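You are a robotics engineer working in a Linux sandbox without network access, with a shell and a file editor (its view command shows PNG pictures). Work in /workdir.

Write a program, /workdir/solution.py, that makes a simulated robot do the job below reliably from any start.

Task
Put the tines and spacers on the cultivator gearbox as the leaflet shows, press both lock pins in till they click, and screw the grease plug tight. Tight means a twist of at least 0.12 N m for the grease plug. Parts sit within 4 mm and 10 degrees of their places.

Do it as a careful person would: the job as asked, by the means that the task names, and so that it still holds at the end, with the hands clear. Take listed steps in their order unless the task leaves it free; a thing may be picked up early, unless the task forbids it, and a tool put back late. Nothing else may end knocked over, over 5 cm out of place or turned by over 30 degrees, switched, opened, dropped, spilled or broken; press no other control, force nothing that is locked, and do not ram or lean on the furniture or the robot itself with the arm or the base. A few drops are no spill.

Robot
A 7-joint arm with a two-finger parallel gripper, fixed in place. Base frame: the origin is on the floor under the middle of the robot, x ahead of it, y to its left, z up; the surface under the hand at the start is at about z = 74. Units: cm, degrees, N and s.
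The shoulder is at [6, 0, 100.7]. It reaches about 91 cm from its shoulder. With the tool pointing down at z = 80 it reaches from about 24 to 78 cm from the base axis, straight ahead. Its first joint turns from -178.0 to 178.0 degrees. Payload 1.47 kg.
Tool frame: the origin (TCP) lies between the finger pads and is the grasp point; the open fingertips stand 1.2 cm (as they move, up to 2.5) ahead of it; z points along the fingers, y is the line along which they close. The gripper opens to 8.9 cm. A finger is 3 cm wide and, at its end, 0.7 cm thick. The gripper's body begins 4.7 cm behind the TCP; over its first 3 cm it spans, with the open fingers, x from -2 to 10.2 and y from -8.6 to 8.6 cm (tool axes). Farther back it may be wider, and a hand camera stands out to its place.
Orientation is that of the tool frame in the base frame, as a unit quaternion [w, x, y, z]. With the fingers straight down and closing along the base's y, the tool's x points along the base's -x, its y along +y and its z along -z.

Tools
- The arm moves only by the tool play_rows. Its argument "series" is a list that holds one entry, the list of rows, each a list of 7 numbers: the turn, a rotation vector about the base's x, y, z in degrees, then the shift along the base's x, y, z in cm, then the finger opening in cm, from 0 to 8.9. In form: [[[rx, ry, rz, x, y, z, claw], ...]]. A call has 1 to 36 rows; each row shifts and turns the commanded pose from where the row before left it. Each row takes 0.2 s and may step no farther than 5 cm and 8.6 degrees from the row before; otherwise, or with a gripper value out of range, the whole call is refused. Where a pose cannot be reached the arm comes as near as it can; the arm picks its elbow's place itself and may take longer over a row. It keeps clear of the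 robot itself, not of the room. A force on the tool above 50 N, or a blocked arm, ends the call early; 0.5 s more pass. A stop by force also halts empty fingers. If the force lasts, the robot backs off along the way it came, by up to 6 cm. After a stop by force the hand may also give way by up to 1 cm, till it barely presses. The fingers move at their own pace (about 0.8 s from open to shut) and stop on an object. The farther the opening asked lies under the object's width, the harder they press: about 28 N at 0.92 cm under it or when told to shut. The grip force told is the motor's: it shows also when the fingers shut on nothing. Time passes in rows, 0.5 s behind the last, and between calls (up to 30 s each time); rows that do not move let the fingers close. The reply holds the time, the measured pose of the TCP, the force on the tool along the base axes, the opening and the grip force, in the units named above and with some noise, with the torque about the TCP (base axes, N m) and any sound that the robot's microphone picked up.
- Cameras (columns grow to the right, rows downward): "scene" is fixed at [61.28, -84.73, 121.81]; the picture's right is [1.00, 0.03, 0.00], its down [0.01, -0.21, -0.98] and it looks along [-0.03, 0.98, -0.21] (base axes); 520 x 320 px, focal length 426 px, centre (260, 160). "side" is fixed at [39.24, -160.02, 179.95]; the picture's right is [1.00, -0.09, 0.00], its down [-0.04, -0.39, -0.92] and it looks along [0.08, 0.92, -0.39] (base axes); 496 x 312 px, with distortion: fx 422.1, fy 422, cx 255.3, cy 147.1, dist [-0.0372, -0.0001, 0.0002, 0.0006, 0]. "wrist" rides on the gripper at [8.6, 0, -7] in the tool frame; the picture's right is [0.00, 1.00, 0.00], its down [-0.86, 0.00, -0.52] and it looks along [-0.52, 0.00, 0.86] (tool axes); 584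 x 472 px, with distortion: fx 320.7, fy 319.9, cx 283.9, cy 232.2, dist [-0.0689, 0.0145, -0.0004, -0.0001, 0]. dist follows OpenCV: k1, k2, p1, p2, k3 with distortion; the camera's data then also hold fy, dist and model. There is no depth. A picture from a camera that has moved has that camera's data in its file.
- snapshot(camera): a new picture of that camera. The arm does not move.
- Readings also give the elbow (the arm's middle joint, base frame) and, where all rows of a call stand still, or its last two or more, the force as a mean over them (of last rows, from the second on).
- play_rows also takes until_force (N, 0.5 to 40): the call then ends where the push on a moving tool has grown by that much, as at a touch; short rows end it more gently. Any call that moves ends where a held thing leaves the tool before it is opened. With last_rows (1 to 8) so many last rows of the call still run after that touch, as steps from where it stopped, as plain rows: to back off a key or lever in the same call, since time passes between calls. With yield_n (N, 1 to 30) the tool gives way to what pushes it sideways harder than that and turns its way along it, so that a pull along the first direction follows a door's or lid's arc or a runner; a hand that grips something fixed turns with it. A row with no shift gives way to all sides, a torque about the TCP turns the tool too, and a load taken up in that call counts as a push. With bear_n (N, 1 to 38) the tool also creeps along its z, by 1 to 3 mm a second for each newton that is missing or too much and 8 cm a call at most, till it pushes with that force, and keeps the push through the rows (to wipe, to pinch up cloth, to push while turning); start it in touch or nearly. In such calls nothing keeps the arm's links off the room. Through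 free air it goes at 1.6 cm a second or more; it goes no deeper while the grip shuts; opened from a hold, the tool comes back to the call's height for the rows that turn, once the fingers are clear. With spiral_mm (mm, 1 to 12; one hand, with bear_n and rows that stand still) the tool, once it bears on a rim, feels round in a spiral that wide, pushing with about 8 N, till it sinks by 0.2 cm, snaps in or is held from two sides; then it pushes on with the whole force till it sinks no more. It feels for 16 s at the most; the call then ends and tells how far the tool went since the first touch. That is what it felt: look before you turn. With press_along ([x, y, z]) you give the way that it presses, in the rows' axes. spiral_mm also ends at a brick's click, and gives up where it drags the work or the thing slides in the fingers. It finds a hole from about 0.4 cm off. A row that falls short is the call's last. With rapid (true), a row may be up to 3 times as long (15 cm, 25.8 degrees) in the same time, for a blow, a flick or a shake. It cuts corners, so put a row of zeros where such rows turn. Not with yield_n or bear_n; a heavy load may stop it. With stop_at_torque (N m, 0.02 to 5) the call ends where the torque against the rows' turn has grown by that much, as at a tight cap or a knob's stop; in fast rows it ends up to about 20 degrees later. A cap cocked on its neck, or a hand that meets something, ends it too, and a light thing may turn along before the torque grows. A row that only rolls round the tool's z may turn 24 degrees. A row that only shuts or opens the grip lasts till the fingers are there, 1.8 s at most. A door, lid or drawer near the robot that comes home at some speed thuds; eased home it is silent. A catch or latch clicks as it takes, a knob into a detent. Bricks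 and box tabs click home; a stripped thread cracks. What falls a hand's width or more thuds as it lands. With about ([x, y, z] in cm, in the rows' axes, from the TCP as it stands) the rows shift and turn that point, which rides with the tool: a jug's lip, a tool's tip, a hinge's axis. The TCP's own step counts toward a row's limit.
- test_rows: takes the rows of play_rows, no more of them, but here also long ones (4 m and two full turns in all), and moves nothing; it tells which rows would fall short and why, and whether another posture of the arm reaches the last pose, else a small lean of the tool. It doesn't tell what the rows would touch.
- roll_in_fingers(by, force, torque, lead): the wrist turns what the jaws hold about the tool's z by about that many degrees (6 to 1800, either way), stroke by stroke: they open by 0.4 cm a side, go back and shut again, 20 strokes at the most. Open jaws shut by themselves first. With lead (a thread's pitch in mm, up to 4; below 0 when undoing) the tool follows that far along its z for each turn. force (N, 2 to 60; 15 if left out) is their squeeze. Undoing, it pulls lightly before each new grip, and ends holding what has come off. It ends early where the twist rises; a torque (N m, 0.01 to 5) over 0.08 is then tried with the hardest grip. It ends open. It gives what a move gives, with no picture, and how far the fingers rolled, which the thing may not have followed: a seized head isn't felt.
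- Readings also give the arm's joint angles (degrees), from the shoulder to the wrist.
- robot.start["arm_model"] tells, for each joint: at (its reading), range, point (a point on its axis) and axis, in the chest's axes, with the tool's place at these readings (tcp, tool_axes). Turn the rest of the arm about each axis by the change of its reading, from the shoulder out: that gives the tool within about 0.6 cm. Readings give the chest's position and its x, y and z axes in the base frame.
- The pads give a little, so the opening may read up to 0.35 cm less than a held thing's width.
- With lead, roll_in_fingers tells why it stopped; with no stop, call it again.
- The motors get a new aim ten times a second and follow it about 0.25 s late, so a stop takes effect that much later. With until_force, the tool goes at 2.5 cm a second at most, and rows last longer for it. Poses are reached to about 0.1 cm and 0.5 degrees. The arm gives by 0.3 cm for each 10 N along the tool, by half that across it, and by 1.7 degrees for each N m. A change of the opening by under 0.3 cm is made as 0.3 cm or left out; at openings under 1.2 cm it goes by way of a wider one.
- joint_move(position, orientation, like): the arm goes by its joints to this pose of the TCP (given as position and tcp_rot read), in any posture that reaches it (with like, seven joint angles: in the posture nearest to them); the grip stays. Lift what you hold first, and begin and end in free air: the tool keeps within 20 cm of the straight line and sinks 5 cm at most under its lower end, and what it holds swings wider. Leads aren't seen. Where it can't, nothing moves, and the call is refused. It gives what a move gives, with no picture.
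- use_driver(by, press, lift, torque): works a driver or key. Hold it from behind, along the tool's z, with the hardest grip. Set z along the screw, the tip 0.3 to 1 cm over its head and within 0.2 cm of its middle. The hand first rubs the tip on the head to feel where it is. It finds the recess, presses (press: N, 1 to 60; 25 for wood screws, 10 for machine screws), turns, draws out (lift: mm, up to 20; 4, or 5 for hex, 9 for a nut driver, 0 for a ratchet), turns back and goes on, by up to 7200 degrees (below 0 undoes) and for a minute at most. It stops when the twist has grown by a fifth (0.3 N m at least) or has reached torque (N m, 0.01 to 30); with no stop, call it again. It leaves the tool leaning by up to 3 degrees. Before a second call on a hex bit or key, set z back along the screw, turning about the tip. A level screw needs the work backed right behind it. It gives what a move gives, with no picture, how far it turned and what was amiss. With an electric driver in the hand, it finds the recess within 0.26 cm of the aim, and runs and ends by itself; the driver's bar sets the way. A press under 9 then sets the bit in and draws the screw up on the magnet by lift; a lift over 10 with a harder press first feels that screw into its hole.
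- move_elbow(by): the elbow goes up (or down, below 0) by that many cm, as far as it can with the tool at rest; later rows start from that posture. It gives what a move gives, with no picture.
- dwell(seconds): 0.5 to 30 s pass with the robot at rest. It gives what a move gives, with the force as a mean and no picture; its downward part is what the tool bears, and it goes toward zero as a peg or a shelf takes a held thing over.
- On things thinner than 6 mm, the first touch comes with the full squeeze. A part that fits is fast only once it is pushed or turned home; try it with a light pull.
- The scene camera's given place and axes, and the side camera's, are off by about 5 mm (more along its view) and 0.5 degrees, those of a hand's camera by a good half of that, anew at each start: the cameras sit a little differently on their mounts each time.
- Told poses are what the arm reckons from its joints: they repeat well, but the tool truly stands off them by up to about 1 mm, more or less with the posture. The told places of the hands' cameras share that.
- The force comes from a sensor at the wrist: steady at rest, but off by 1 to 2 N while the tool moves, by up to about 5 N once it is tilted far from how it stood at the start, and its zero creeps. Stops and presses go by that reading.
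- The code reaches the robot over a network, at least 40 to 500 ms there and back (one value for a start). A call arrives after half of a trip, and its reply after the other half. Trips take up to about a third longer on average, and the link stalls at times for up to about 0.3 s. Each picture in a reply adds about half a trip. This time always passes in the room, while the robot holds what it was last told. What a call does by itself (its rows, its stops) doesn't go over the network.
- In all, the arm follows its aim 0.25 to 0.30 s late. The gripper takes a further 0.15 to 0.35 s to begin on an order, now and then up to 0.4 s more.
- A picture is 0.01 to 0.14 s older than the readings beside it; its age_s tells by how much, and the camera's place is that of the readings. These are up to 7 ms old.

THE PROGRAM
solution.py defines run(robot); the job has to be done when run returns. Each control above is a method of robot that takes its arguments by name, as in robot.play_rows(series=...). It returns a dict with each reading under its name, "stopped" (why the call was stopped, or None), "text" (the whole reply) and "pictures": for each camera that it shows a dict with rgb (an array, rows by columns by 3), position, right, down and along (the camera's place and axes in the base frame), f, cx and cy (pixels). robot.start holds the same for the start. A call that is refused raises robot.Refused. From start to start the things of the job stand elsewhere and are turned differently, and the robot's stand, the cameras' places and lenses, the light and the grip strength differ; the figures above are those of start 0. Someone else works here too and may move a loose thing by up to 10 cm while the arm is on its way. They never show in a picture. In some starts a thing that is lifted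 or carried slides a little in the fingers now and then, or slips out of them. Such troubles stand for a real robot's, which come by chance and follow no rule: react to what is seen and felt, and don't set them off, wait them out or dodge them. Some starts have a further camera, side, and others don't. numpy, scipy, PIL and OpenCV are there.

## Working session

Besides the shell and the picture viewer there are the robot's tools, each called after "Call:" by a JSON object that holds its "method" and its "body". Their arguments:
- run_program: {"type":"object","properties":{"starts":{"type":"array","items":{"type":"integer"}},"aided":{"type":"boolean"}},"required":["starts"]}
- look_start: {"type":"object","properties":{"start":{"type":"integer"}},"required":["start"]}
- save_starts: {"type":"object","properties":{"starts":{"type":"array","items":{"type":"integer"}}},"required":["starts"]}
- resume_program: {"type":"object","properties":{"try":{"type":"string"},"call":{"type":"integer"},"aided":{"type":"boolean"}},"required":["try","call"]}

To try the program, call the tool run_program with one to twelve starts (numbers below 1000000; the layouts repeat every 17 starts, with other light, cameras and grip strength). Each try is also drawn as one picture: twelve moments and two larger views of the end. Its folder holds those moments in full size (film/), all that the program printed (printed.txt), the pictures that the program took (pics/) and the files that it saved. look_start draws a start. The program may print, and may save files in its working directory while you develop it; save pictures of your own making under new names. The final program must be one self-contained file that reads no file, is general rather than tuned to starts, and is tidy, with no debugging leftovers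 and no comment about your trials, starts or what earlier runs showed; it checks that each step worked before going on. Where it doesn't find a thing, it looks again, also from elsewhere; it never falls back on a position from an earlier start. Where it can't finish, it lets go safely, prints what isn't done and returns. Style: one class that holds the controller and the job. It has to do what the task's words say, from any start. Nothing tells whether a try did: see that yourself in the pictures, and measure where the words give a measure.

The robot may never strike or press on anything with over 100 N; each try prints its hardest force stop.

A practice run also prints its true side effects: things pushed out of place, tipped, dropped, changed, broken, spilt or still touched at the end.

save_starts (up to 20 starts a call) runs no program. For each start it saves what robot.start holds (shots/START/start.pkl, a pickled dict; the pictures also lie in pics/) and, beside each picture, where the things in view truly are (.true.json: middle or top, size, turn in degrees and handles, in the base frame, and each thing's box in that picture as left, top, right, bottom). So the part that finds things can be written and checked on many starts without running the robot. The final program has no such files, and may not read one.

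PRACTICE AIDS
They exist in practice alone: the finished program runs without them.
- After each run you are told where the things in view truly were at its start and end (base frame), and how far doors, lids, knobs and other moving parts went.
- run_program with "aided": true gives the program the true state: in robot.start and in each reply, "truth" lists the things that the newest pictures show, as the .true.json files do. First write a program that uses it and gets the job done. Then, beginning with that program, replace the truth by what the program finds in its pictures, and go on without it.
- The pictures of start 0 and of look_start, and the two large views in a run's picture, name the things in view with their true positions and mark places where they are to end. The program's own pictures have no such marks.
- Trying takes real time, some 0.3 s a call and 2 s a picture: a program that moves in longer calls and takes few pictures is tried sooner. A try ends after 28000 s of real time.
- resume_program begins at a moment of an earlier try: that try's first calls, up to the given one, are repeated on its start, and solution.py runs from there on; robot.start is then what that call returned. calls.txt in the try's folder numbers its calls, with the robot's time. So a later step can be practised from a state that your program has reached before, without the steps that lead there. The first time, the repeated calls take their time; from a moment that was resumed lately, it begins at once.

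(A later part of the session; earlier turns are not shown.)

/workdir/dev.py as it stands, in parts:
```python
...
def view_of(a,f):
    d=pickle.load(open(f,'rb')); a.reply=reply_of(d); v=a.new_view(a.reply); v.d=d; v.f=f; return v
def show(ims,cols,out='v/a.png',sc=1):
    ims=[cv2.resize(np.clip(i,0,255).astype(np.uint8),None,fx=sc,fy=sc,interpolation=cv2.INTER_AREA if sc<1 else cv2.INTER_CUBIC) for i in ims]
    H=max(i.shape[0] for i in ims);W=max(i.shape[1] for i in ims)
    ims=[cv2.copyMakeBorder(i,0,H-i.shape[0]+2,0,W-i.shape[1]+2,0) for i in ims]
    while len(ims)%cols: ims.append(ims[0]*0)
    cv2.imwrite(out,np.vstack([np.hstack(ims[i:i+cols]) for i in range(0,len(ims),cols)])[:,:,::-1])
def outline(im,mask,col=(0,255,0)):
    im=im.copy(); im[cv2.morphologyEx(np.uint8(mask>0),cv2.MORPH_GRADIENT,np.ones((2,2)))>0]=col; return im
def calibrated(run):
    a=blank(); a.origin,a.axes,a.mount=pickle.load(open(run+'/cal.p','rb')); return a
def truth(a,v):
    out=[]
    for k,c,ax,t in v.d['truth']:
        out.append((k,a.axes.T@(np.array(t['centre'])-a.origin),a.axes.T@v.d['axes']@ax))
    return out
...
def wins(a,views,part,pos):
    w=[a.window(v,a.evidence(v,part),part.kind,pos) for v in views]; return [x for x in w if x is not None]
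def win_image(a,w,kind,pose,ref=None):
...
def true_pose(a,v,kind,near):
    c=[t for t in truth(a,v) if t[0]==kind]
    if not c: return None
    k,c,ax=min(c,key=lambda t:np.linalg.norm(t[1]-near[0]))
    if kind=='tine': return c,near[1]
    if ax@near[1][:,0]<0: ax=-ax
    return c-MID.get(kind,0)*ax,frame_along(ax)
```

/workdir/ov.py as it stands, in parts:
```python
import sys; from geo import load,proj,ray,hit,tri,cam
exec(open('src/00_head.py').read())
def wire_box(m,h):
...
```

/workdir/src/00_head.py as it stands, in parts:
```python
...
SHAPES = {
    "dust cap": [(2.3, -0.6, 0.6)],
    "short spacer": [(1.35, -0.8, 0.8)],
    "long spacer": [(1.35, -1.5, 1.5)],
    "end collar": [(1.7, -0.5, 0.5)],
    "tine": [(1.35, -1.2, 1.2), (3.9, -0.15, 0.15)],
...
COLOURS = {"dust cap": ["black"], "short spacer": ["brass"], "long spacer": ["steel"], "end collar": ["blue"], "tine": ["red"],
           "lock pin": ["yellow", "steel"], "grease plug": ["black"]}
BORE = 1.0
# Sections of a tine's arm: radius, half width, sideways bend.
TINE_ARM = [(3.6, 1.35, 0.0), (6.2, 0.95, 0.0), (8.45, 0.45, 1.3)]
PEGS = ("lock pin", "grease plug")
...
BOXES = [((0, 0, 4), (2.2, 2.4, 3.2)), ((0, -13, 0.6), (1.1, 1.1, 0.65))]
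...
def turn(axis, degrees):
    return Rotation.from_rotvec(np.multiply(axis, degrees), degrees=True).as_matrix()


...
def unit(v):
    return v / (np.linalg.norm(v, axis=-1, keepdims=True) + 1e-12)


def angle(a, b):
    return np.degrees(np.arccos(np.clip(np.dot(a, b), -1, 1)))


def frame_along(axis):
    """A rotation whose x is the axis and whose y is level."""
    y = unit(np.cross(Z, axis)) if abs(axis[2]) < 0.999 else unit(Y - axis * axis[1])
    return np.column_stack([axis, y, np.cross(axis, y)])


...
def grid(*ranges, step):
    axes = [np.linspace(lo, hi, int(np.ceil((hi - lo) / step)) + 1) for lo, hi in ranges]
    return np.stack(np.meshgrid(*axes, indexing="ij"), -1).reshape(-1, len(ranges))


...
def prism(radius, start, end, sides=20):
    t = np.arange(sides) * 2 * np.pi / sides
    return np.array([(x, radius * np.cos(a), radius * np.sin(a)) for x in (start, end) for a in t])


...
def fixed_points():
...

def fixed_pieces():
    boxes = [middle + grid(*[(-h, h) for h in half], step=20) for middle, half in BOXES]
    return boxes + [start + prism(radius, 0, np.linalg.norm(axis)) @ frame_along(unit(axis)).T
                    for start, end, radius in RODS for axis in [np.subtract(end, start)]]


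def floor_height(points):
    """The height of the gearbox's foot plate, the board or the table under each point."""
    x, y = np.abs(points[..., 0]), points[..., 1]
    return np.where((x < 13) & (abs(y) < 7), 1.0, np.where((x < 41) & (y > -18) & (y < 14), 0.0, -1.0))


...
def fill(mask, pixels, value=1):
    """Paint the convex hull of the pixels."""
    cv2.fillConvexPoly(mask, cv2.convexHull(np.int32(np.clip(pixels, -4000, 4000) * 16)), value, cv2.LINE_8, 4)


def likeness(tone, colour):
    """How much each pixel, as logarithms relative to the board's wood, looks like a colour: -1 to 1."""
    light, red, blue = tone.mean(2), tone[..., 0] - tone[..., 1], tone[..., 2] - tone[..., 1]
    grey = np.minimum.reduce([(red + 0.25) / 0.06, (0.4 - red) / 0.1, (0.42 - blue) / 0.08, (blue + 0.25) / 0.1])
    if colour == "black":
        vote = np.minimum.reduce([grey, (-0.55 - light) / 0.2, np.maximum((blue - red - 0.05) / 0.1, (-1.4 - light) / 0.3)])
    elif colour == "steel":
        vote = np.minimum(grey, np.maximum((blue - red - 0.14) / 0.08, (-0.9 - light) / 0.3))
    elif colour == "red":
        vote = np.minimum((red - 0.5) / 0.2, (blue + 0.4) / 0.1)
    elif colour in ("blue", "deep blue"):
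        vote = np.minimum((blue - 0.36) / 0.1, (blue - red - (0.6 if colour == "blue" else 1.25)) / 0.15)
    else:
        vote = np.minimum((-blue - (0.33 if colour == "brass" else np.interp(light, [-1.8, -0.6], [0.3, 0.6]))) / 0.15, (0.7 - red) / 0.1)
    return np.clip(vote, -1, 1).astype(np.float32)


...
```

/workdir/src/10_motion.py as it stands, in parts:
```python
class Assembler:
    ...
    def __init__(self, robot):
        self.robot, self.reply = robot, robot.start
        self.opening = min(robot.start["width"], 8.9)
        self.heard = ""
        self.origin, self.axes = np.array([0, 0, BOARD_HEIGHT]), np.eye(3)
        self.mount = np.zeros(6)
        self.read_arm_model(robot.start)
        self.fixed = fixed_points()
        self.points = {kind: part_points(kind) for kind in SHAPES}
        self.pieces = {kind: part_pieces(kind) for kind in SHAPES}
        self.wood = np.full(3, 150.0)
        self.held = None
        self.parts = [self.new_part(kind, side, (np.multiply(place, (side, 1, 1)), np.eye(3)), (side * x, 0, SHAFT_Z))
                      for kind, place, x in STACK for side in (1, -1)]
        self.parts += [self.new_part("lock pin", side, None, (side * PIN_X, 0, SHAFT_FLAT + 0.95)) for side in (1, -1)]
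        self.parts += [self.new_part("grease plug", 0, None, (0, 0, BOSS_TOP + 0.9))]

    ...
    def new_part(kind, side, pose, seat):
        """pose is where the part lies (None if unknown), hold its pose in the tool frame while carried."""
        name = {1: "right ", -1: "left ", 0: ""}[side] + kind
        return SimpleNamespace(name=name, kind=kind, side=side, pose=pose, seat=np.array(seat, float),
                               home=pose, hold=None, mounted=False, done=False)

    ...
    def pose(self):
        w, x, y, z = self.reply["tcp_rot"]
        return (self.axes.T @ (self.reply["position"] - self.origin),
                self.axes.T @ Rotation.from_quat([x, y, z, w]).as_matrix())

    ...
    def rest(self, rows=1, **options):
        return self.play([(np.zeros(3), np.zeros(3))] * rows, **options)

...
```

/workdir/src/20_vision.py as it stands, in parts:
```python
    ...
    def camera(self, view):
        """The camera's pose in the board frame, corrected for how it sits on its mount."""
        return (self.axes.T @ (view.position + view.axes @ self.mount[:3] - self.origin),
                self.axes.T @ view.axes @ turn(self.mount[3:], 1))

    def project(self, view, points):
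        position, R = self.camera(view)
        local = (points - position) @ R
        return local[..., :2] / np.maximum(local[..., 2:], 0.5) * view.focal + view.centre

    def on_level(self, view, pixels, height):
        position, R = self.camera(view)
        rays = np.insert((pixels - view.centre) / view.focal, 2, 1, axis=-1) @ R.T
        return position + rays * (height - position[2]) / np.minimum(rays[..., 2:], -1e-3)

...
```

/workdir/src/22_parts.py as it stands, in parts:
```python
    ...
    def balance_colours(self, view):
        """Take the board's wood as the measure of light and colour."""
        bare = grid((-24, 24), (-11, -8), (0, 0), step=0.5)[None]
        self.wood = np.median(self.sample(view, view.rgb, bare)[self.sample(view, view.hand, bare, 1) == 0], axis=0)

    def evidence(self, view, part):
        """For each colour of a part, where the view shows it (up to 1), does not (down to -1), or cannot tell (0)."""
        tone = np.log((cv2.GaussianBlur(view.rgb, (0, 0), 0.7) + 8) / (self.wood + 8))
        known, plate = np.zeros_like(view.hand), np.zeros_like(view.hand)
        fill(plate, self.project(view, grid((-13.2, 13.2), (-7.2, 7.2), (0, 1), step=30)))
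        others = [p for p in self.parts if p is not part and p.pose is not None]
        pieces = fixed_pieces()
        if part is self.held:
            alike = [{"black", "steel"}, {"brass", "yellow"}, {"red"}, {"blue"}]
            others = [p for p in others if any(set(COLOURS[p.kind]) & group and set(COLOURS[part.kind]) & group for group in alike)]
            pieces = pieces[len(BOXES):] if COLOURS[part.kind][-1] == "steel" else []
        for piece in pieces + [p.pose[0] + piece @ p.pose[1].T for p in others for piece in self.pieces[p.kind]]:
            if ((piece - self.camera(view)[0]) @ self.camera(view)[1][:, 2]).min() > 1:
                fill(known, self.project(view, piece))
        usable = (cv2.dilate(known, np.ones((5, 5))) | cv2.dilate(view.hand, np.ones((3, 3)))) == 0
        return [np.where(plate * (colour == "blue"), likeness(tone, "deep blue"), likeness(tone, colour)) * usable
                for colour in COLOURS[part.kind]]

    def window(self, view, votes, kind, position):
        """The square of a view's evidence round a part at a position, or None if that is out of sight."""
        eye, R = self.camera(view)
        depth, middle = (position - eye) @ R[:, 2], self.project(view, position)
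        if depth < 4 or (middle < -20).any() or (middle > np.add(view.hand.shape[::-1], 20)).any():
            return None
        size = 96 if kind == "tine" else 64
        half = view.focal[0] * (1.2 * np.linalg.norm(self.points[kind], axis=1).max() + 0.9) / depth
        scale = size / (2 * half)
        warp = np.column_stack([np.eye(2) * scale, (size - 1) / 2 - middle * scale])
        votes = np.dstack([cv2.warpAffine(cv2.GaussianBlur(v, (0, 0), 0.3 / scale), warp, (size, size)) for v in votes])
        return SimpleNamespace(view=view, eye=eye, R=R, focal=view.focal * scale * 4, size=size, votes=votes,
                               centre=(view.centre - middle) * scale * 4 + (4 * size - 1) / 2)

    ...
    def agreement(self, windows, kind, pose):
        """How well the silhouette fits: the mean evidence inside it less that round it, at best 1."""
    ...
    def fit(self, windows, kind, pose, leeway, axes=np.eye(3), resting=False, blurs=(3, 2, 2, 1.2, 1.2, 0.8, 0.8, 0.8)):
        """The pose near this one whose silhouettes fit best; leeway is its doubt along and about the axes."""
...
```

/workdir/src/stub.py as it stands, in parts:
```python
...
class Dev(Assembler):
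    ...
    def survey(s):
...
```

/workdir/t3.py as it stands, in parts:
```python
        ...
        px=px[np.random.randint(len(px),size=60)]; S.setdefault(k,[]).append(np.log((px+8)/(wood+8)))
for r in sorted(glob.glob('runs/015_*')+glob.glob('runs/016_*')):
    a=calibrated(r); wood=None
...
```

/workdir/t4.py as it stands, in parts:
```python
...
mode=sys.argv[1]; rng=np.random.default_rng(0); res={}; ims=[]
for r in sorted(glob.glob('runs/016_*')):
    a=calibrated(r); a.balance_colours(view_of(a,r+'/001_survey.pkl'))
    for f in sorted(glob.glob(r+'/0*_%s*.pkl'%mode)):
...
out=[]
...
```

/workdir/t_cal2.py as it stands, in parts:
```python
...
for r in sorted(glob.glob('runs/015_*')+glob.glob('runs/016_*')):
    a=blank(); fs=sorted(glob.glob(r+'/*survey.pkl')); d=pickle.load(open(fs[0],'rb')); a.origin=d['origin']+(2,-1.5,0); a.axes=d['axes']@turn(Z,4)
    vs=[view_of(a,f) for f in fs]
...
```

View /workdir/v/a.png

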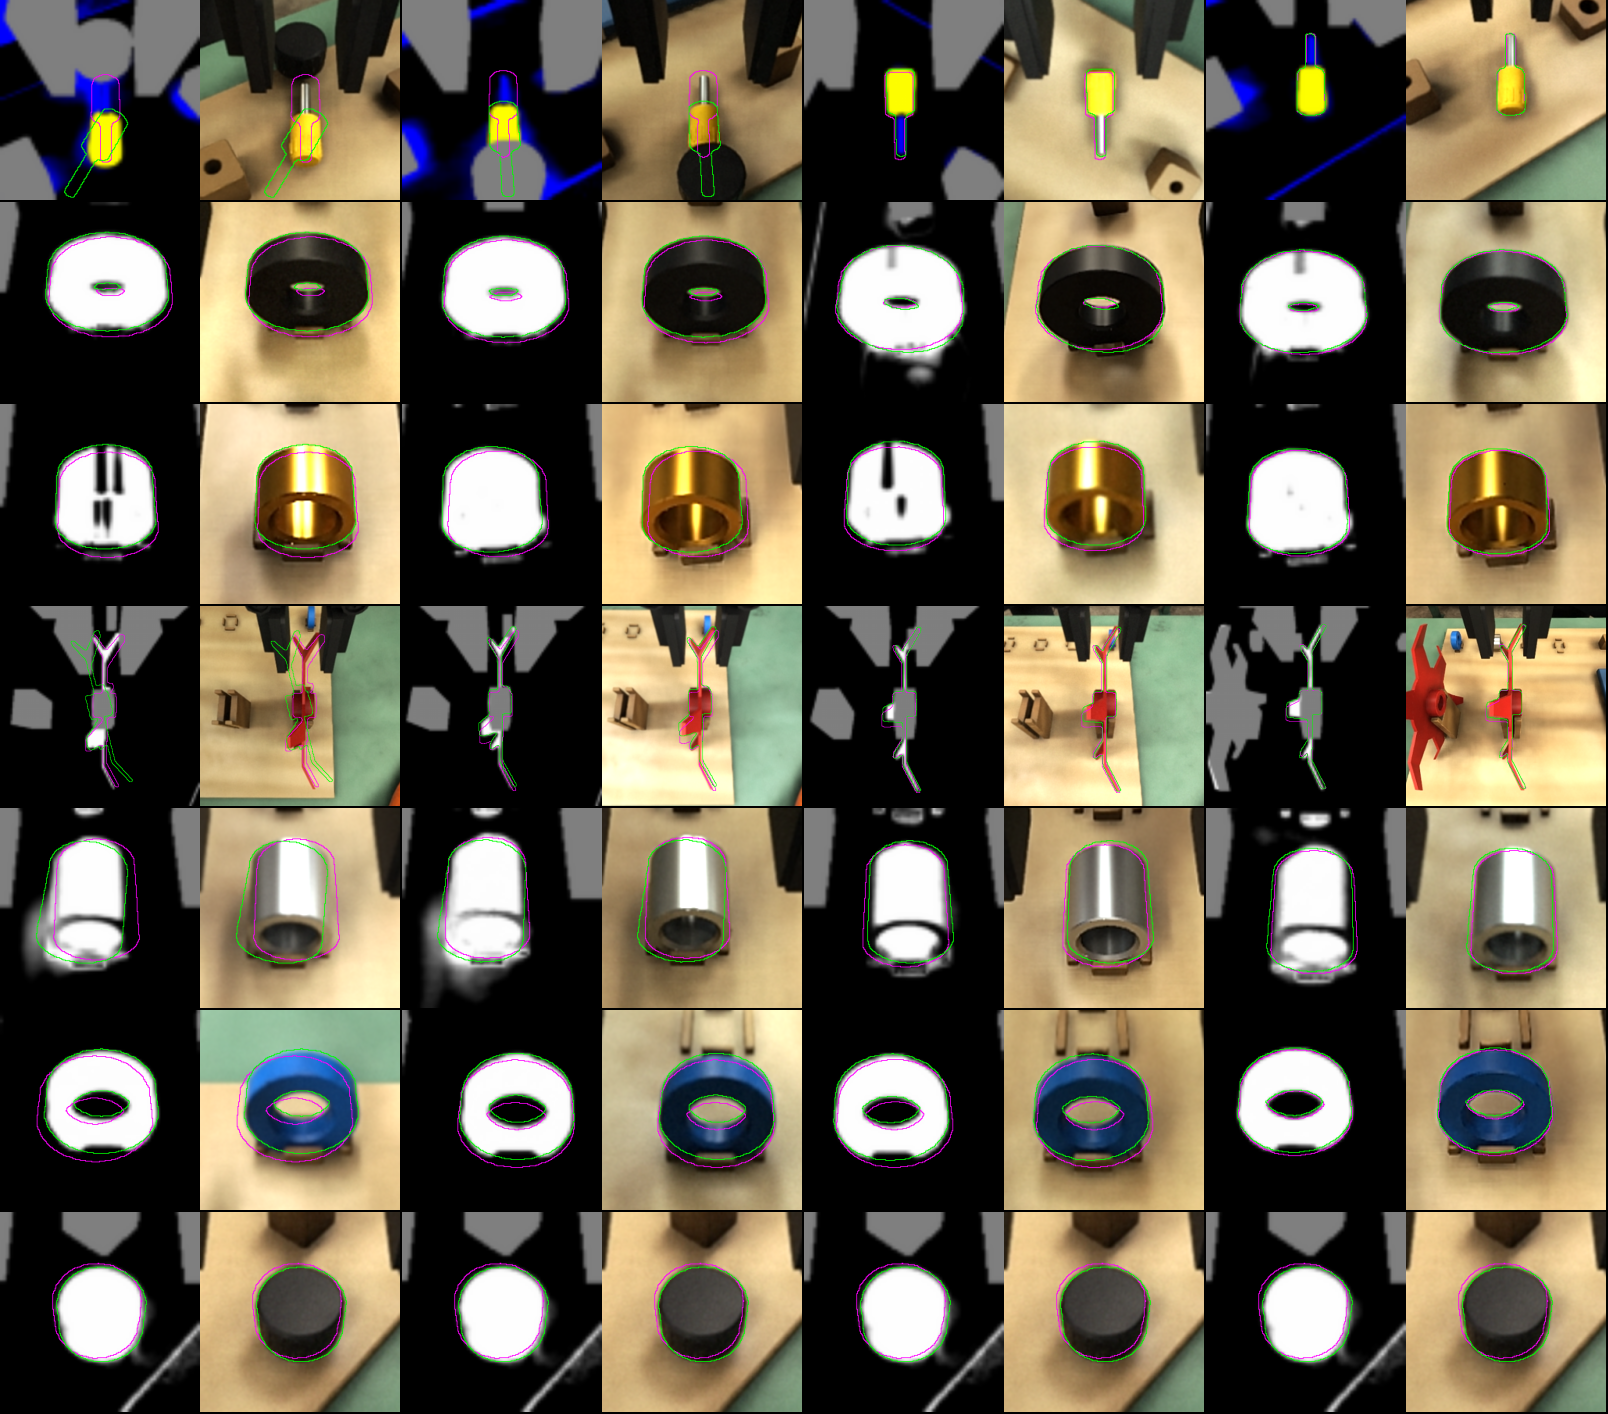

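```bash
cd /workdir && cat > t5.py <<'EOF'
from dev import *
for r in sorted(glob.glob('runs/016_*')):
    a=calibrated(r); a.balance_colours(view_of(a,r+'/001_survey.pkl')); out=[]; out2=[]
    for f in sorted(glob.glob(r+'/0*_locate*.pkl')):
        v=view_of(a,f); a.parts=v.d['parts']; a.held=v.d['held']
        p=[p for p in a.parts if p.name.replace(' ','_') in f and not p.mounted][0]; nom=p.pose
        if p.kind in PEGS or p.kind in('tine','long spacer'): continue
        T=true_pose(a,v,p.kind,nom); Rt=a.pose[1]
        W=wins(a,[v],p,nom[0]); q=a.fit(W,p.kind,nom,np.array([1,1,0.005,.4,.4,.3]))
        e=(q[0]-nom[0])*10; out.append('%s%+d(%+.1f %+.1f)'%(p.kind[:2],p.side,e@Rt[:,0],e[1])); e=(T[0]-nom[0])*10;  out2.append('%s%+d(%+.1f %+.1f %+.1f)'%(p.kind[:2],p.side,e@Rt[:,0],e[1],e[2]))
    print(r[8:],' '.join(out),a.mount[:3]); print('    truth-nom',' '.join(out2))
EOF
python t5.py; python t4.py held
```

```text
_start10 du+1(+0.8 +0.4) du-1(-0.9 +0.9) sh+1(-0.9 +0.3) sh-1(-1.1 +1.1) [-0.39 -0.3   0.29]
    truth-nom du+1(-0.3 -0.7 -0.2) du-1(+0.1 +0.0 -0.2) sh+1(-0.2 -0.0 -0.7) sh-1(+0.2 -0.7 -0.7)
_start11 du+1(+0.7 +0.2) du-1(-1.4 +0.8) sh+1(-0.8 +0.2) sh-1(-1.4 +1.1) en+1(-2.1 +0.2) en-1(-2.0 +1.0) [ 0.22 -0.12  0.33]
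    truth-nom du+1(+0.4 +1.0 -0.2) du-1(-0.6 +0.6 -0.2) sh+1(+1.2 +1.0 -0.7) sh-1(-1.2 +0.7 -0.7) en+1(+1.2 +0.9 -0.2) en-1(-1.2 +0.8 -0.2)
_start15 du+1(-0.8 +0.4) du-1(-1.3 +1.0) sh+1(-0.9 +0.8) sh-1(-1.0 +0.7) en+1(-2.5 +0.7) [0.04 0.25 0.45]
    truth-nom du+1(-0.7 +2.4 -0.1) du-1(+0.7 +1.9 -0.1) sh+1(-0.7 +2.5 -0.6) sh-1(+0.7 +1.8 -0.6) en+1(+0.7 +2.7 -0.1)
_start2 du+1(+0.5 -0.1) du-1(-1.2 +0.2) sh+1(-0.7 +0.6) sh-1(-1.3 +0.5) en+1(-2.6 +1.0) en-1(-2.3 +0.2) [ 0.18 -0.32 -0.07]
    truth-nom du+1(-0.5 -0.1 -0.0) du-1(+1.0 -0.7 -0.0) sh+1(-1.1 -0.0 -0.5) sh-1(+0.4 -0.8 -0.5) en+1(-1.1 +0.2 -0.0) en-1(+0.3 -1.0 -0.0)
_start3 du+1(+0.2 +0.6) du-1(-1.3 +0.5) sh+1(-0.2 +0.7) sh-1(-1.1 +0.4) en+1(-1.6 +1.0) en-1(-2.3 +0.5) [-0.05  0.29 -0.25]
    truth-nom du+1(+1.0 +1.3 +0.1) du-1(-1.2 +2.0 +0.1) sh+1(+1.1 +2.0 -0.4) sh-1(-1.1 +1.3 -0.4) en+1(+1.0 +2.0 +0.1) en-1(-1.1 +1.3 +0.1)
_start5 du+1(-1.1 +1.6) du-1(-2.1 +0.5) sh+1(-1.6 +2.0) sh-1(-1.7 +0.0) en+1(-2.9 +2.1) en-1(-3.5 +0.3) [-0.44  0.03  0.16]
    truth-nom du+1(-0.5 +1.7 -0.1) du-1(-0.4 +1.4 -0.1) sh+1(+0.3 +1.7 -0.6) sh-1(-0.3 +0.7 -0.6) en+1(+0.3 +1.8 -0.1) en-1(-0.3 +0.6 -0.1)
_start6 du+1(-0.7 +0.3) du-1(-0.9 +0.6) sh+1(-0.5 +0.4) sh-1(-0.3 +0.6) en+1(-2.1 +0.3) en-1(-2.0 +0.7) [ 0.04 -0.09 -0.05]
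    truth-nom du+1(-1.0 -0.6 -0.2) du-1(+1.6 -0.8 -0.2) sh+1(-1.6 -0.5 -0.7) sh-1(+1.0 -0.8 -0.7) en+1(-1.7 -0.4 -0.2) en-1(+0.9 -0.9 -0.2)
_start8 du+1(+0.8 +0.1) du-1(-0.8 +0.8) sh+1(-0.3 +0.1) sh-1(-0.8 +1.0) en+1(-1.7 +0.0) en-1(-2.1 +0.9) [ 0.04 -0.11  0.8 ]
    truth-nom du+1(-0.7 +0.3 -0.2) du-1(+1.2 +0.6 -0.2) sh+1(-0.6 +1.0 -0.7) sh-1(+0.6 +0.7 -0.7) en+1(-0.6 +0.9 -0.2) en-1(+0.6 +0.8 -0.2)
lock pin      22 mean mm [-0.99 -0.35  0.05] sd [1.93 1.48 2.22] max 8.2 ang med 4.2 max 40.1 score 0.72 min 0.22 0.06s
dust cap      16 mean mm [-1.6   0.2  -0.36] sd [1.53 0.36 1.04] max 5.2 ang med 1.2 max 4.3 score 0.92 min 0.88 0.05s
short spacer  16 mean mm [-2.73  0.06  0.95] sd [1.31 0.34 1.23] max 5.9 ang med 1.1 max 4.5 score 0.86 min 0.82 0.05s
tine          28 mean mm [-0.47  0.41  0.78] sd [1.69 0.44 2.45] max 5.3 ang med 3.7 max 7.5 score 0.63 min 0.14 0.08s
long spacer   14 mean mm [ 2.24  0.17 -0.05] sd [2.95 0.36 2.04] max 7.4 ang med 2.7 max 17.9 score 0.61 min 0.08 0.05s
end collar    12 mean mm [-3.2   0.09 -0.13] sd [1.35 0.26 1.55] max 5.6 ang med 20.9 max 24.0 score 0.26 min 0.04 0.05s
grease plug   1 mean mm [ 0.1  -0.29 -1.76] sd [0. 0. 0.] max 1.8 ang med 1.3 max 1.3 score 0.81 min 0.81 0.03s
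```

View /workdir/v/a.png

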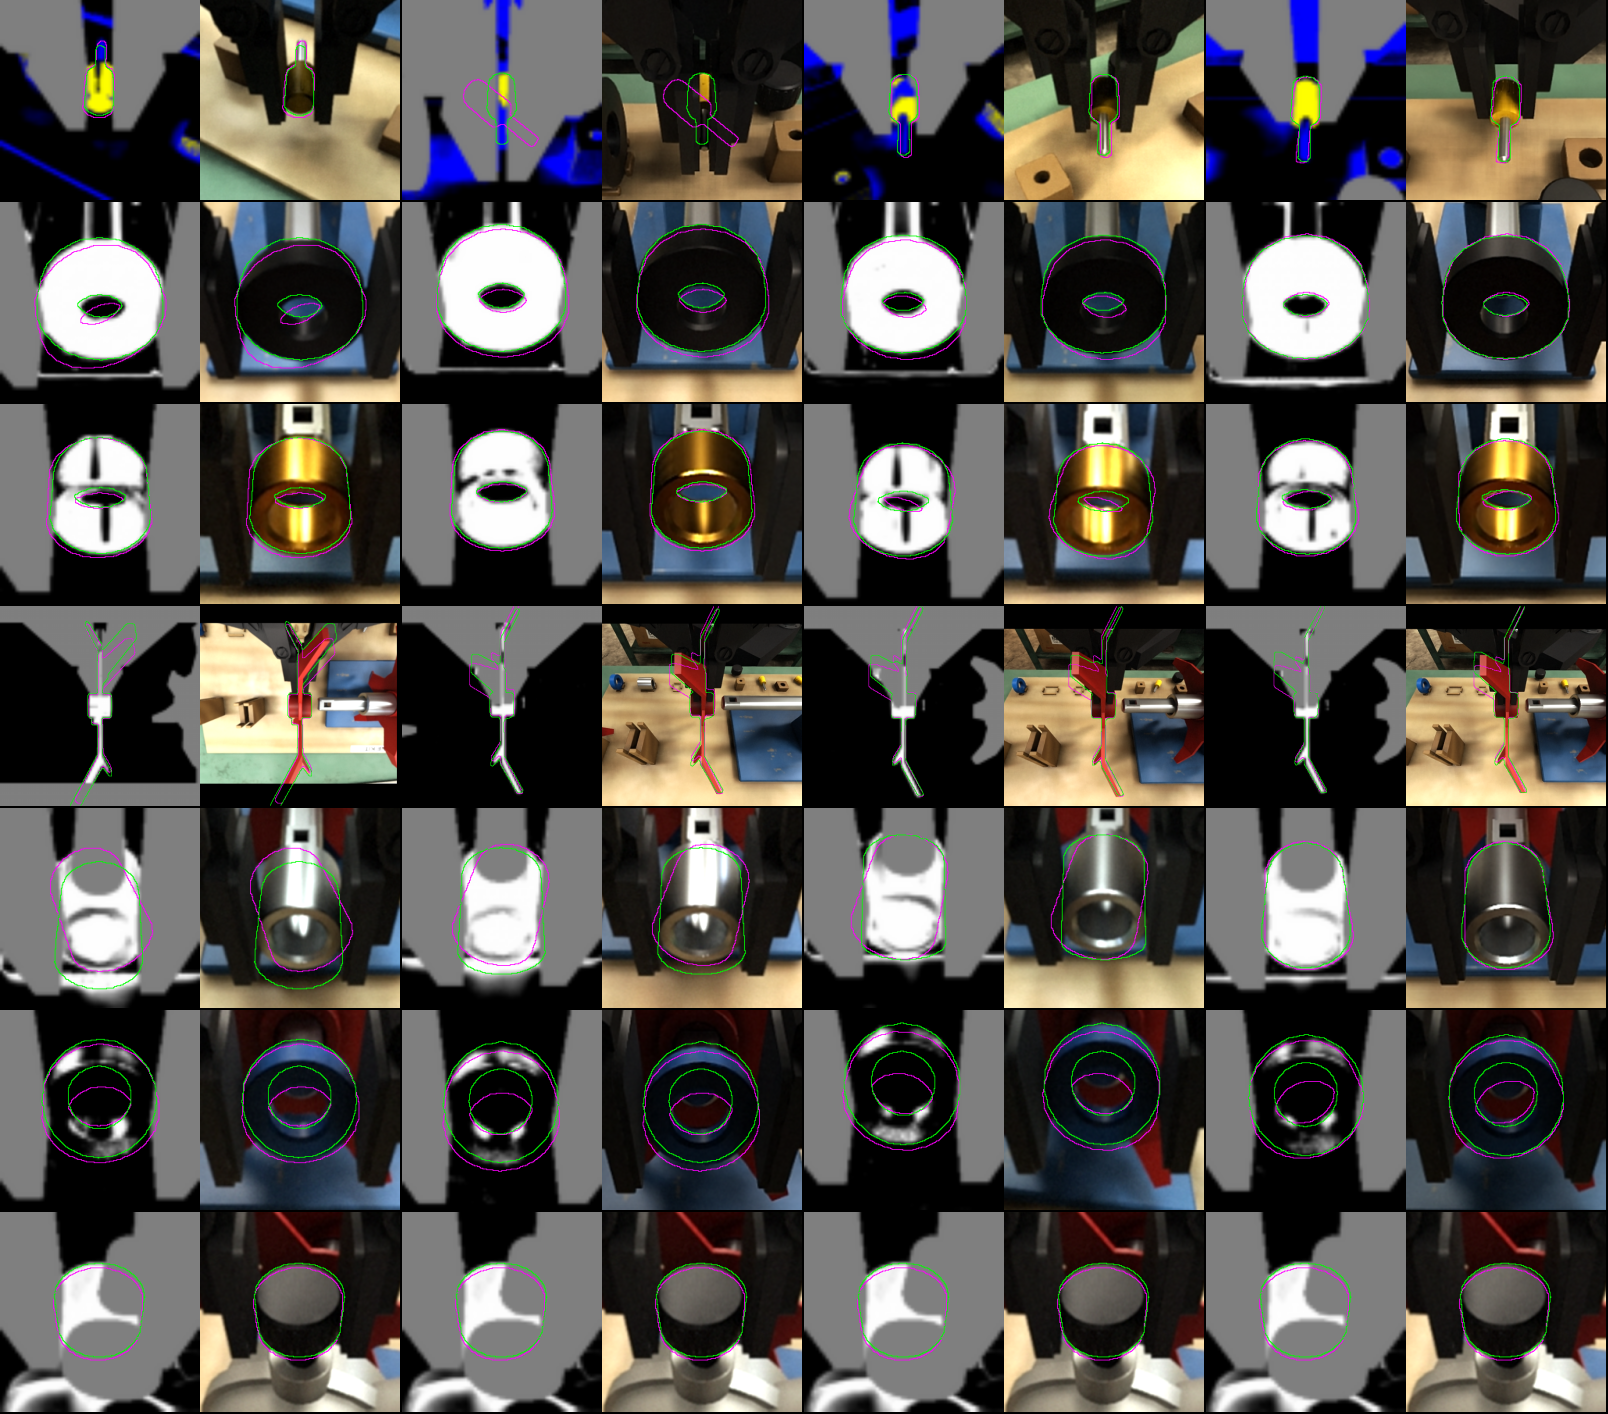

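```bash
cd /workdir && python - <<'EOF'
s=open('src/22_parts.py').read()
a=s.index('    def evidence('); b=s.index('    def window(')
s=s[:a]+'''    def evidence(self, view, part, position=None):
        """For each colour of a part, where the view shows it (up to 1), does not (down to -1), or cannot tell (0).

        Other things of a like colour say nothing for it, and those in front of the position nothing against it."""
        eye, R = self.camera(view)
        things = self.fixtures + [(p.pose[0] + piece @ p.pose[1].T, COLOURS[p.kind][n % len(COLOURS[p.kind])])
                                  for p in self.parts if p is not part and p.pose is not None
                                  for n, piece in enumerate(self.pieces[p.kind])]
        things = [(piece, colour, depth) for piece, colour in things for depth in [((piece - eye) @ R[:, 2]).min()] if depth > 1]

        def covered(chosen, with_hand):
            mask = view.hand * np.uint8(with_hand)
            for piece in chosen:
                fill(mask, self.project(view, piece))
            return cv2.dilate(mask, np.ones((4, 4))) > 0

        tone = np.log((cv2.GaussianBlur(view.rgb, (0, 0), 0.7) + 8) / (self.wood + 8))
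        reach = np.inf if position is None else (position - eye) @ R[:, 2] + 1
        hidden, votes = covered([piece for piece, _, depth in things if depth < reach and piece[:, 2].max() > 1], True), []
        for colour in COLOURS[part.kind]:
            vote = likeness(tone, colour)
            alike = covered([piece for piece, other, _ in things if other in ALIKE[colour]], "black" in ALIKE[colour])
            sure = np.maximum(likeness(tone, "deep blue"), 0) if colour == "blue" else 0
            votes.append(np.where(vote > 0, np.where(alike, sure, vote), vote * ~hidden).astype(np.float32))
        return votes

    def windows(self, views, part, position):
        found = [self.window(view, part, position) for view in views]
        return sorted(filter(None, found), key=lambda window: -np.maximum(window.votes[..., 0], 0).sum())[:4]

'''+s[b:]
s=s.replace("def window(self, view, votes, kind, position):","def window(self, view, part, position):")
s=s.replace('''        size = 96 if kind == "tine" else 64
''','''        kind, votes = part.kind, self.evidence(view, part, position)
        size = 96 if kind == "tine" else 64
''')
s+='''    def fit_resting(self, windows, kind, pose):
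        pose = self.fit(windows, kind, pose, np.array([1.5, 1.5, 1, 6, 6, 30]), resting=True)
        return self.agreement(windows, kind, pose), pose

    def blobs(self, view, part):
        """The places on the table where a view shows about as much of the part's colour as the part has."""
        radius, start, end = SHAPES[part.kind][-1 if part.kind == "tine" else 0]
        mask = cv2.morphologyEx(np.uint8(self.evidence(view, part)[0] > 0.3), cv2.MORPH_CLOSE, np.ones((3, 3)))
        _, _, boxes, middles = cv2.connectedComponentsWithStats(cv2.morphologyEx(mask, cv2.MORPH_OPEN, np.ones((4, 4))))
        places = self.on_level(view, middles[1:], 1.2 if part.kind == "tine" else 0.7 * radius)
        areas = boxes[1:, 4] * np.square(np.linalg.norm(places - self.camera(view)[0], axis=1) / view.focal[0])
        share = areas / max(np.pi * radius ** 2, 2 * radius * (end - start))
        return places[(share > 0.2) & (share < 4) & (abs(places[:, 0]) < 52) & (places[:, 1] > -23.5) & (places[:, 1] < 21)]

    def find(self, part, views):
        """The best fit of the part, lying in any way, at any place where the views show its colour: (agreement, pose)."""
        best, tried = (0.0, None), []
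        for place in [place for view in views for place in self.blobs(view, part)]:
            if any(np.linalg.norm(place - other) < (3 if part.kind == "tine" else 1) for other in tried):
                continue
            tried.append(place)
            windows, guesses = self.windows(views, part, place), []
            for R in resting_turns(part.kind):
                points = place + self.points[part.kind] @ R.T
                guesses.append((place - (points[:, 2] - floor_height(points)).min() * Z, R))
            guesses.sort(key=lambda pose: -self.agreement(windows, part.kind, pose))
            if self.agreement(windows, part.kind, guesses[0]) > 0.15:
                fits = [self.fit_resting(windows, part.kind, pose) for pose in guesses[:10 if part.kind == "tine" else 6]]
                best = max([best] + fits, key=lambda fit: fit[0])
        return best

'''
open('src/22_parts.py','w').write(s)
s=open('src/00_head.py').read()
a=s.index('def fixed_pieces'); b=s.index('def floor_height')
s=s[:a]+'''def fixtures():
    """What stands fixed, as convex pieces with their colours."""
    pieces = [(middle + grid(*[(-h, h) for h in half], step=20), "wood") for middle, half in BOXES]
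    pieces += [(start + prism(radius, 0, np.linalg.norm(axis)) @ frame_along(unit(axis)).T, "steel")
               for start, end, radius in RODS for axis in [np.subtract(end, start)]]
    plate, label = grid((-13.1, 13.1), (-7.1, 7.1), (0, 1), step=30), grid((-6.7, 6.7), (11.3, 13.5), (0, 0), step=30)
    return pieces + [(plate, "blue"), (pieces[0][0], "blue"), (label, "steel")]


def resting_turns(kind):
    """Rotations near which a part may come to rest."""
    leans = {"tine": (90, 60, 30, 0), "lock pin": (0, -90), "grease plug": (0, 90, -90)}.get(kind, (0, 90))
    headings = range(0, 360 if kind in PEGS + ("tine",) else 180, 30)
    return [turn(Z, heading) @ turn(Y, lean) @ turn(X, spin) for lean in leans
            for heading in (headings if abs(lean) < 90 else [0]) for spin in (range(0, 120, 20) if kind == "tine" else [0])]


'''+s[b:]
s=s.replace('''BORE = 1.0
''','''ALIKE = {"black": ("black", "steel", "wood"), "steel": ("black", "steel", "wood"), "brass": ("brass", "yellow", "wood"),
         "yellow": ("brass", "yellow"), "blue": ("blue",), "red": ("red",)}
BORE = 1.0
''')
s=s.replace("np.maximum((blue - red - 0.14) / 0.08, (-0.9 - light) / 0.3))","np.clip((blue - red - 0.14) / 0.08, -np.clip((light + 1.2) / 0.5, 0, 1), np.clip((light + 1.7) / 0.7, 0.1, 1)))")
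open('src/00_head.py','w').write(s)
s=open('src/10_motion.py').read()
s=s.replace("self.fixed = fixed_points()","self.fixed, self.fixtures = fixed_points(), fixtures()")
open('src/10_motion.py','w').write(s)
s=open('dev.py').read()
s=s.replace("    w=[a.window(v,a.evidence(v,part),part.kind,pos) for v in views]; return [x for x in w if x is not None]","    return a.windows(views,part,pos)")
open('dev.py','w').write(s)
EOF
python t4.py held
cat > t6.py <<'EOF'
from dev import *
ims=[]
for r in sorted(glob.glob('runs/015_*')+glob.glob('runs/016_*')):
    a=calibrated(r); vs=[view_of(a,f) for f in sorted(glob.glob(r+'/*survey.pkl'))]; a.balance_colours(vs[0]); out=[]
    for p in a.parts[:11:-1]:
        t=time.time(); sc,q=a.find(p,vs); p.pose=q
        if q is None: out.append('none'); continue
        T=min(filter(None,[true_pose(a,v,p.kind,q) for v in vs]),key=lambda T:np.linalg.norm(T[0]-q[0]))
        out.append('%.2f e%s a%2.0f z%+.1f %.0fs'%(sc,((q[0]-T[0])*10).round(0),angle(q[1][:,0],T[1][:,0]),q[1][2,0],time.time()-t))
        W=a.windows(vs,p,q[0]); ims.append(win_image(a,W[0],p.kind,q)[:,200:])
    print(r[8:],' | '.join(out))
    if len(sys.argv)>1:
        out=[]
        for k in SHAPES:
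            if k!='tine': out.append('%s %.2f'%(k[:3],a.find(a.new_part(k,0,None,(0,0,0)),vs)[0]))
        print('      false:',' '.join(out))
show(ims,12,'v/b.png',0.7)
EOF
python t6.py 1
```

```text
lock pin      22 mean mm [-0.82 -0.35  0.07] sd [1.96 1.49 2.24] max 8.1 ang med 4.2 max 40.3 score 0.72 min 0.27 0.05s
dust cap      16 mean mm [-1.39  0.19 -0.23] sd [1.71 0.35 1.11] max 5.2 ang med 1.8 max 8.0 score 0.95 min 0.89 0.04s
short spacer  16 mean mm [-2.17  0.02  0.28] sd [1.4  0.32 1.57] max 6.0 ang med 0.9 max 4.7 score 0.87 min 0.83 0.04s
tine          28 mean mm [-0.32  0.42  0.31] sd [1.62 0.46 2.41] max 5.7 ang med 3.7 max 6.6 score 0.81 min 0.34 0.08s
long spacer   14 mean mm [-1.04  0.17 -1.14] sd [1.64 0.37 1.71] max 4.7 ang med 5.1 max 18.6 score 0.77 min 0.59 0.04s
end collar    12 mean mm [-0.41  0.02 -1.36] sd [1.68 0.23 1.51] max 4.9 ang med 3.6 max 7.7 score 0.62 min 0.49 0.05s
grease plug   1 mean mm [-0.12 -0.32 -1.74] sd [0. 0. 0.] max 1.8 ang med 1.2 max 1.2 score 0.83 min 0.83 0.03s
_start18 0.83 e[ 0. -1.  4.] a15 z+1.0 1s | 0.89 e[0. 1. 1.] a 3 z+0.1 1s | 0.87 e[-1.  1.  1.] a 4 z+0.1 1s
      false: dus 0.54 sho 0.00 lon 0.00 end 1.00 loc 0.00 gre 0.49
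_start20 0.91 e[ 0. -1.  0.] a 4 z-1.0 3s | 0.92 e[-0. -1.  0.] a 1 z+0.0 1s | 0.85 e[ 0. -1. -0.] a 4 z+0.1 1s
      false: dus 0.63 sho 0.19 lon 0.73 end 1.00 loc 0.00 gre 0.53
_start21 0.87 e[ 1. -0.  1.] a 6 z-1.0 2s | 0.89 e[0. 0. 1.] a 1 z+0.0 1s | 0.87 e[ 2. -0.  1.] a 3 z+0.0 1s
      false: dus 0.67 sho 0.00 lon 0.83 end 1.00 loc 0.00 gre 0.69
_start22 0.94 e[-1.  1. -0.] a 4 z-1.0 1s | 0.87 e[-1.  1.  1.] a 2 z+0.0 1s | 0.86 e[ 0.  0. -0.] a 4 z+0.1 1s
      false: dus 0.66 sho 0.00 lon 0.64 end 1.00 loc 0.00 gre 0.58
_start23 0.87 e[1. 1. 1.] a 6 z-1.0 3s | 0.89 e[1. 0. 1.] a 1 z-0.0 1s | 0.87 e[0. 0. 1.] a 2 z-0.0 1s
      false: dus 0.62 sho 0.00 lon 0.41 end 1.00 loc 0.00 gre 0.55
_start24 0.92 e[ 1. -0.  0.] a 4 z-1.0 2s | 0.92 e[ 3. -0.  0.] a 2 z-0.0 1s | 0.87 e[2. 1. 0.] a 0 z+0.0 1s
      false: dus 0.40 sho 0.00 lon 0.46 end 1.00 loc 0.00 gre 0.51
_start25 0.72 e[ 1. -4.  2.] a 7 z+1.0 1s | 0.85 e[ 1. -0.  1.] a 2 z+0.0 3s | 0.82 e[ 0. -0. -3.] a16 z+0.1 2s
      false: dus 0.18 sho 0.00 lon 0.73 end 1.00 loc 0.74 gre 0.29
_start28 0.90 e[ 1. -1.  0.] a 4 z-1.0 1s | 0.88 e[ 1. -0.  0.] a 5 z+0.1 1s | 0.87 e[-1. -1.  1.] a 3 z-0.0 1s
      false: dus 0.55 sho 0.00 lon 0.79 end 1.00 loc 0.00 gre 0.72
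_start29 0.89 e[-0.  1.  1.] a 4 z+0.1 1s | 0.87 e[ 0. -0.  1.] a 2 z+0.0 1s | 0.86 e[1. 1. 1.] a 4 z+0.1 1s
      false: dus 0.62 sho 0.00 lon 0.76 end 1.00 loc 0.00 gre 0.54
_start30 0.80 e[ 1. -1.  1.] a 5 z+1.0 2s | 0.91 e[-0.  1.  0.] a 0 z-0.0 1s | 0.87 e[1. 1. 2.] a 8 z+0.1 1s
      false: dus 0.62 sho 0.00 lon 0.35 end 1.00 loc 0.00 gre 0.56
_start32 0.88 e[ 1. -2. -0.] a 2 z-1.0 1s | 0.85 e[23. -7.  1.] a 3 z+0.0 2s | 0.80 e[ 2. -1.  1.] a 3 z+0.0 1s
      false: dus 0.22 sho 0.00 lon 0.60 end 1.00 loc 0.72 gre 0.00
_start33 0.85 e[ 2. -1.  7.] a79 z+0.2 2s | 0.89 e[ 0. -0.  1.] a 2 z+0.0 1s | 0.87 e[-0.  0.  0.] a 2 z-0.0 1s
      false: dus 0.58 sho 0.00 lon 0.73 end 1.00 loc 0.00 gre 0.56
_start10 0.97 e[1. 0. 0.] a 1 z-1.0 1s | 0.91 e[0. 1. 1.] a 3 z+0.0 1s | 0.87 e[2. 1. 1.] a 2 z-0.0 1s
      false: dus 0.70 sho 0.00 lon 0.54 end 1.00 loc 0.00 gre 0.63
_start11 0.83 e[ 0. -2.  5.] a15 z+1.0 2s | 0.90 e[-1. -1.  0.] a 3 z+0.0 1s | 0.88 e[-3. -1.  1.] a 2 z-0.0 1s
      false: dus 0.65 sho 0.00 lon 0.45 end 1.00 loc 0.00 gre 0.61
_start15 0.82 e[ 1. -4.  4.] a15 z+1.0 1s | 0.88 e[ 0. -2.  1.] a 2 z+0.0 1s | 0.83 e[22. -7.  4.] a86 z+1.0 1s
      false: dus 0.13 sho 0.00 lon 0.00 end 1.00 loc 0.00 gre 0.00
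_start2 0.87 e[1. 0. 0.] a 4 z-1.0 3s | 0.93 e[ 5. 23.  1.] a 1 z+0.0 2s | 0.88 e[1. 1. 1.] a 2 z+0.0 1s
      false: dus 0.63 sho 0.00 lon 0.37 end 1.00 loc 0.00 gre 0.48
_start3 0.89 e[-0. -2.  0.] a 4 z-1.0 2s | 0.91 e[-1. -2.  0.] a 1 z+0.0 1s | 0.82 e[-1. -2. -0.] a 4 z+0.0 1s
      false: dus 0.69 sho 0.00 lon 0.78 end 1.00 loc 0.00 gre 0.64
_start5 0.89 e[ 0. -1.  0.] a 5 z-1.0 1s | 0.87 e[ 1. -2.  0.] a 5 z+0.1 1s | 0.83 e[-0. -1.  1.] a 3 z+0.1 1s
      false: dus 0.27 sho 0.00 lon 0.81 end 1.00 loc 0.00 gre 0.52
_start6 0.83 e[ 2. -1.  0.] a 3 z-1.0 0s | 0.87 e[1. 1. 1.] a 2 z-0.0 3s | 0.85 e[-37.  29.   4.] a90 z+1.0 2s
      false: dus 0.17 sho 0.61 lon 0.70 end 1.00 loc 0.80 gre 0.00
_start8 0.82 e[ 2. -3.  2.] a 5 z+1.0 1s | 0.88 e[ 1. -0.  1.] a 3 z+0.0 1s | 0.84 e[ 0. -0. -2.] a16 z+0.1 1s
      false: dus 0.46 sho 0.00 lon 0.45 end 1.00 loc 0.00 gre 0.48
```

View /workdir/v/b.png

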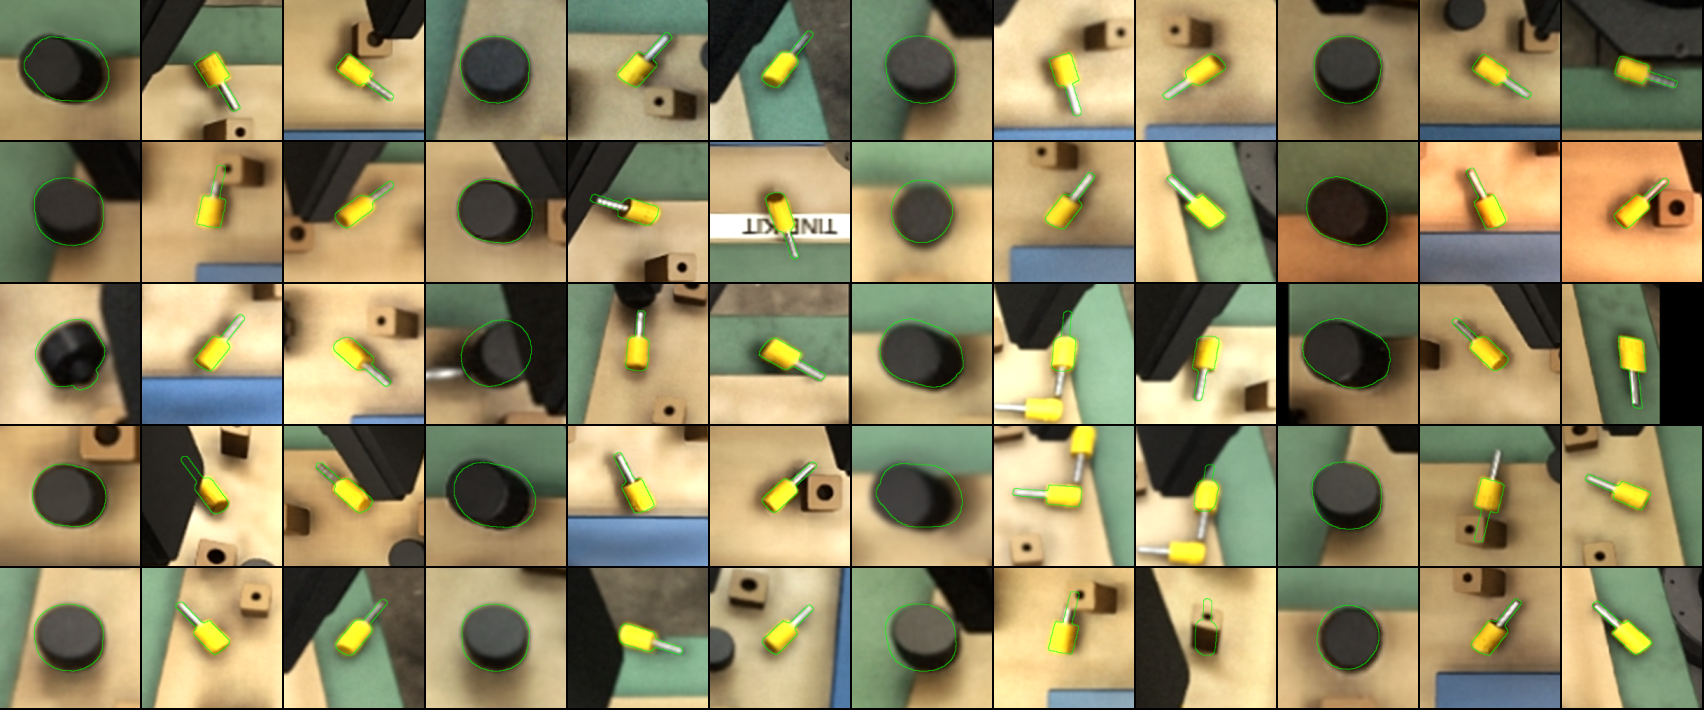

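```bash
cd /workdir && cat > t7.py <<'EOF'
from dev import *
ims=[]
for r,fs in (('runs/015_start29',('008','003','005')),('runs/015_start18',('008','004','005')),('runs/016_start3',('072','073','075'))):
    a=calibrated(r)
    for f in fs:
        v=view_of(a,glob.glob(r+'/'+f+'*.pkl')[0]); T=[t for t in truth(a,v) if t[0]=='grease plug']
        if not T: continue
        k,c,ax=T[0]; m=a.project(v,c); h=320*2.5/np.linalg.norm(c-a.camera(v)[0]); s=150/h
        im=cv2.warpAffine(v.rgb,np.column_stack([np.eye(2)*s,150-m*s]),(300,300),flags=cv2.INTER_CUBIC); im=255*(np.clip(im,0,255)/200)**0.6
        mask=np.zeros((300,300),np.uint8)
        if r.endswith('29') and ax[0]<0: ax=-ax
        for p in a.pieces[k]: fill(mask,(a.project(v,c+0.5*ax+p@frame_along(-ax).T)-m)*s+150)
        ims+=[im[::-1,::-1],outline(im,mask)[::-1,::-1]]
show(ims,6)
EOF
python t7.py
```

```text
(no output)
```

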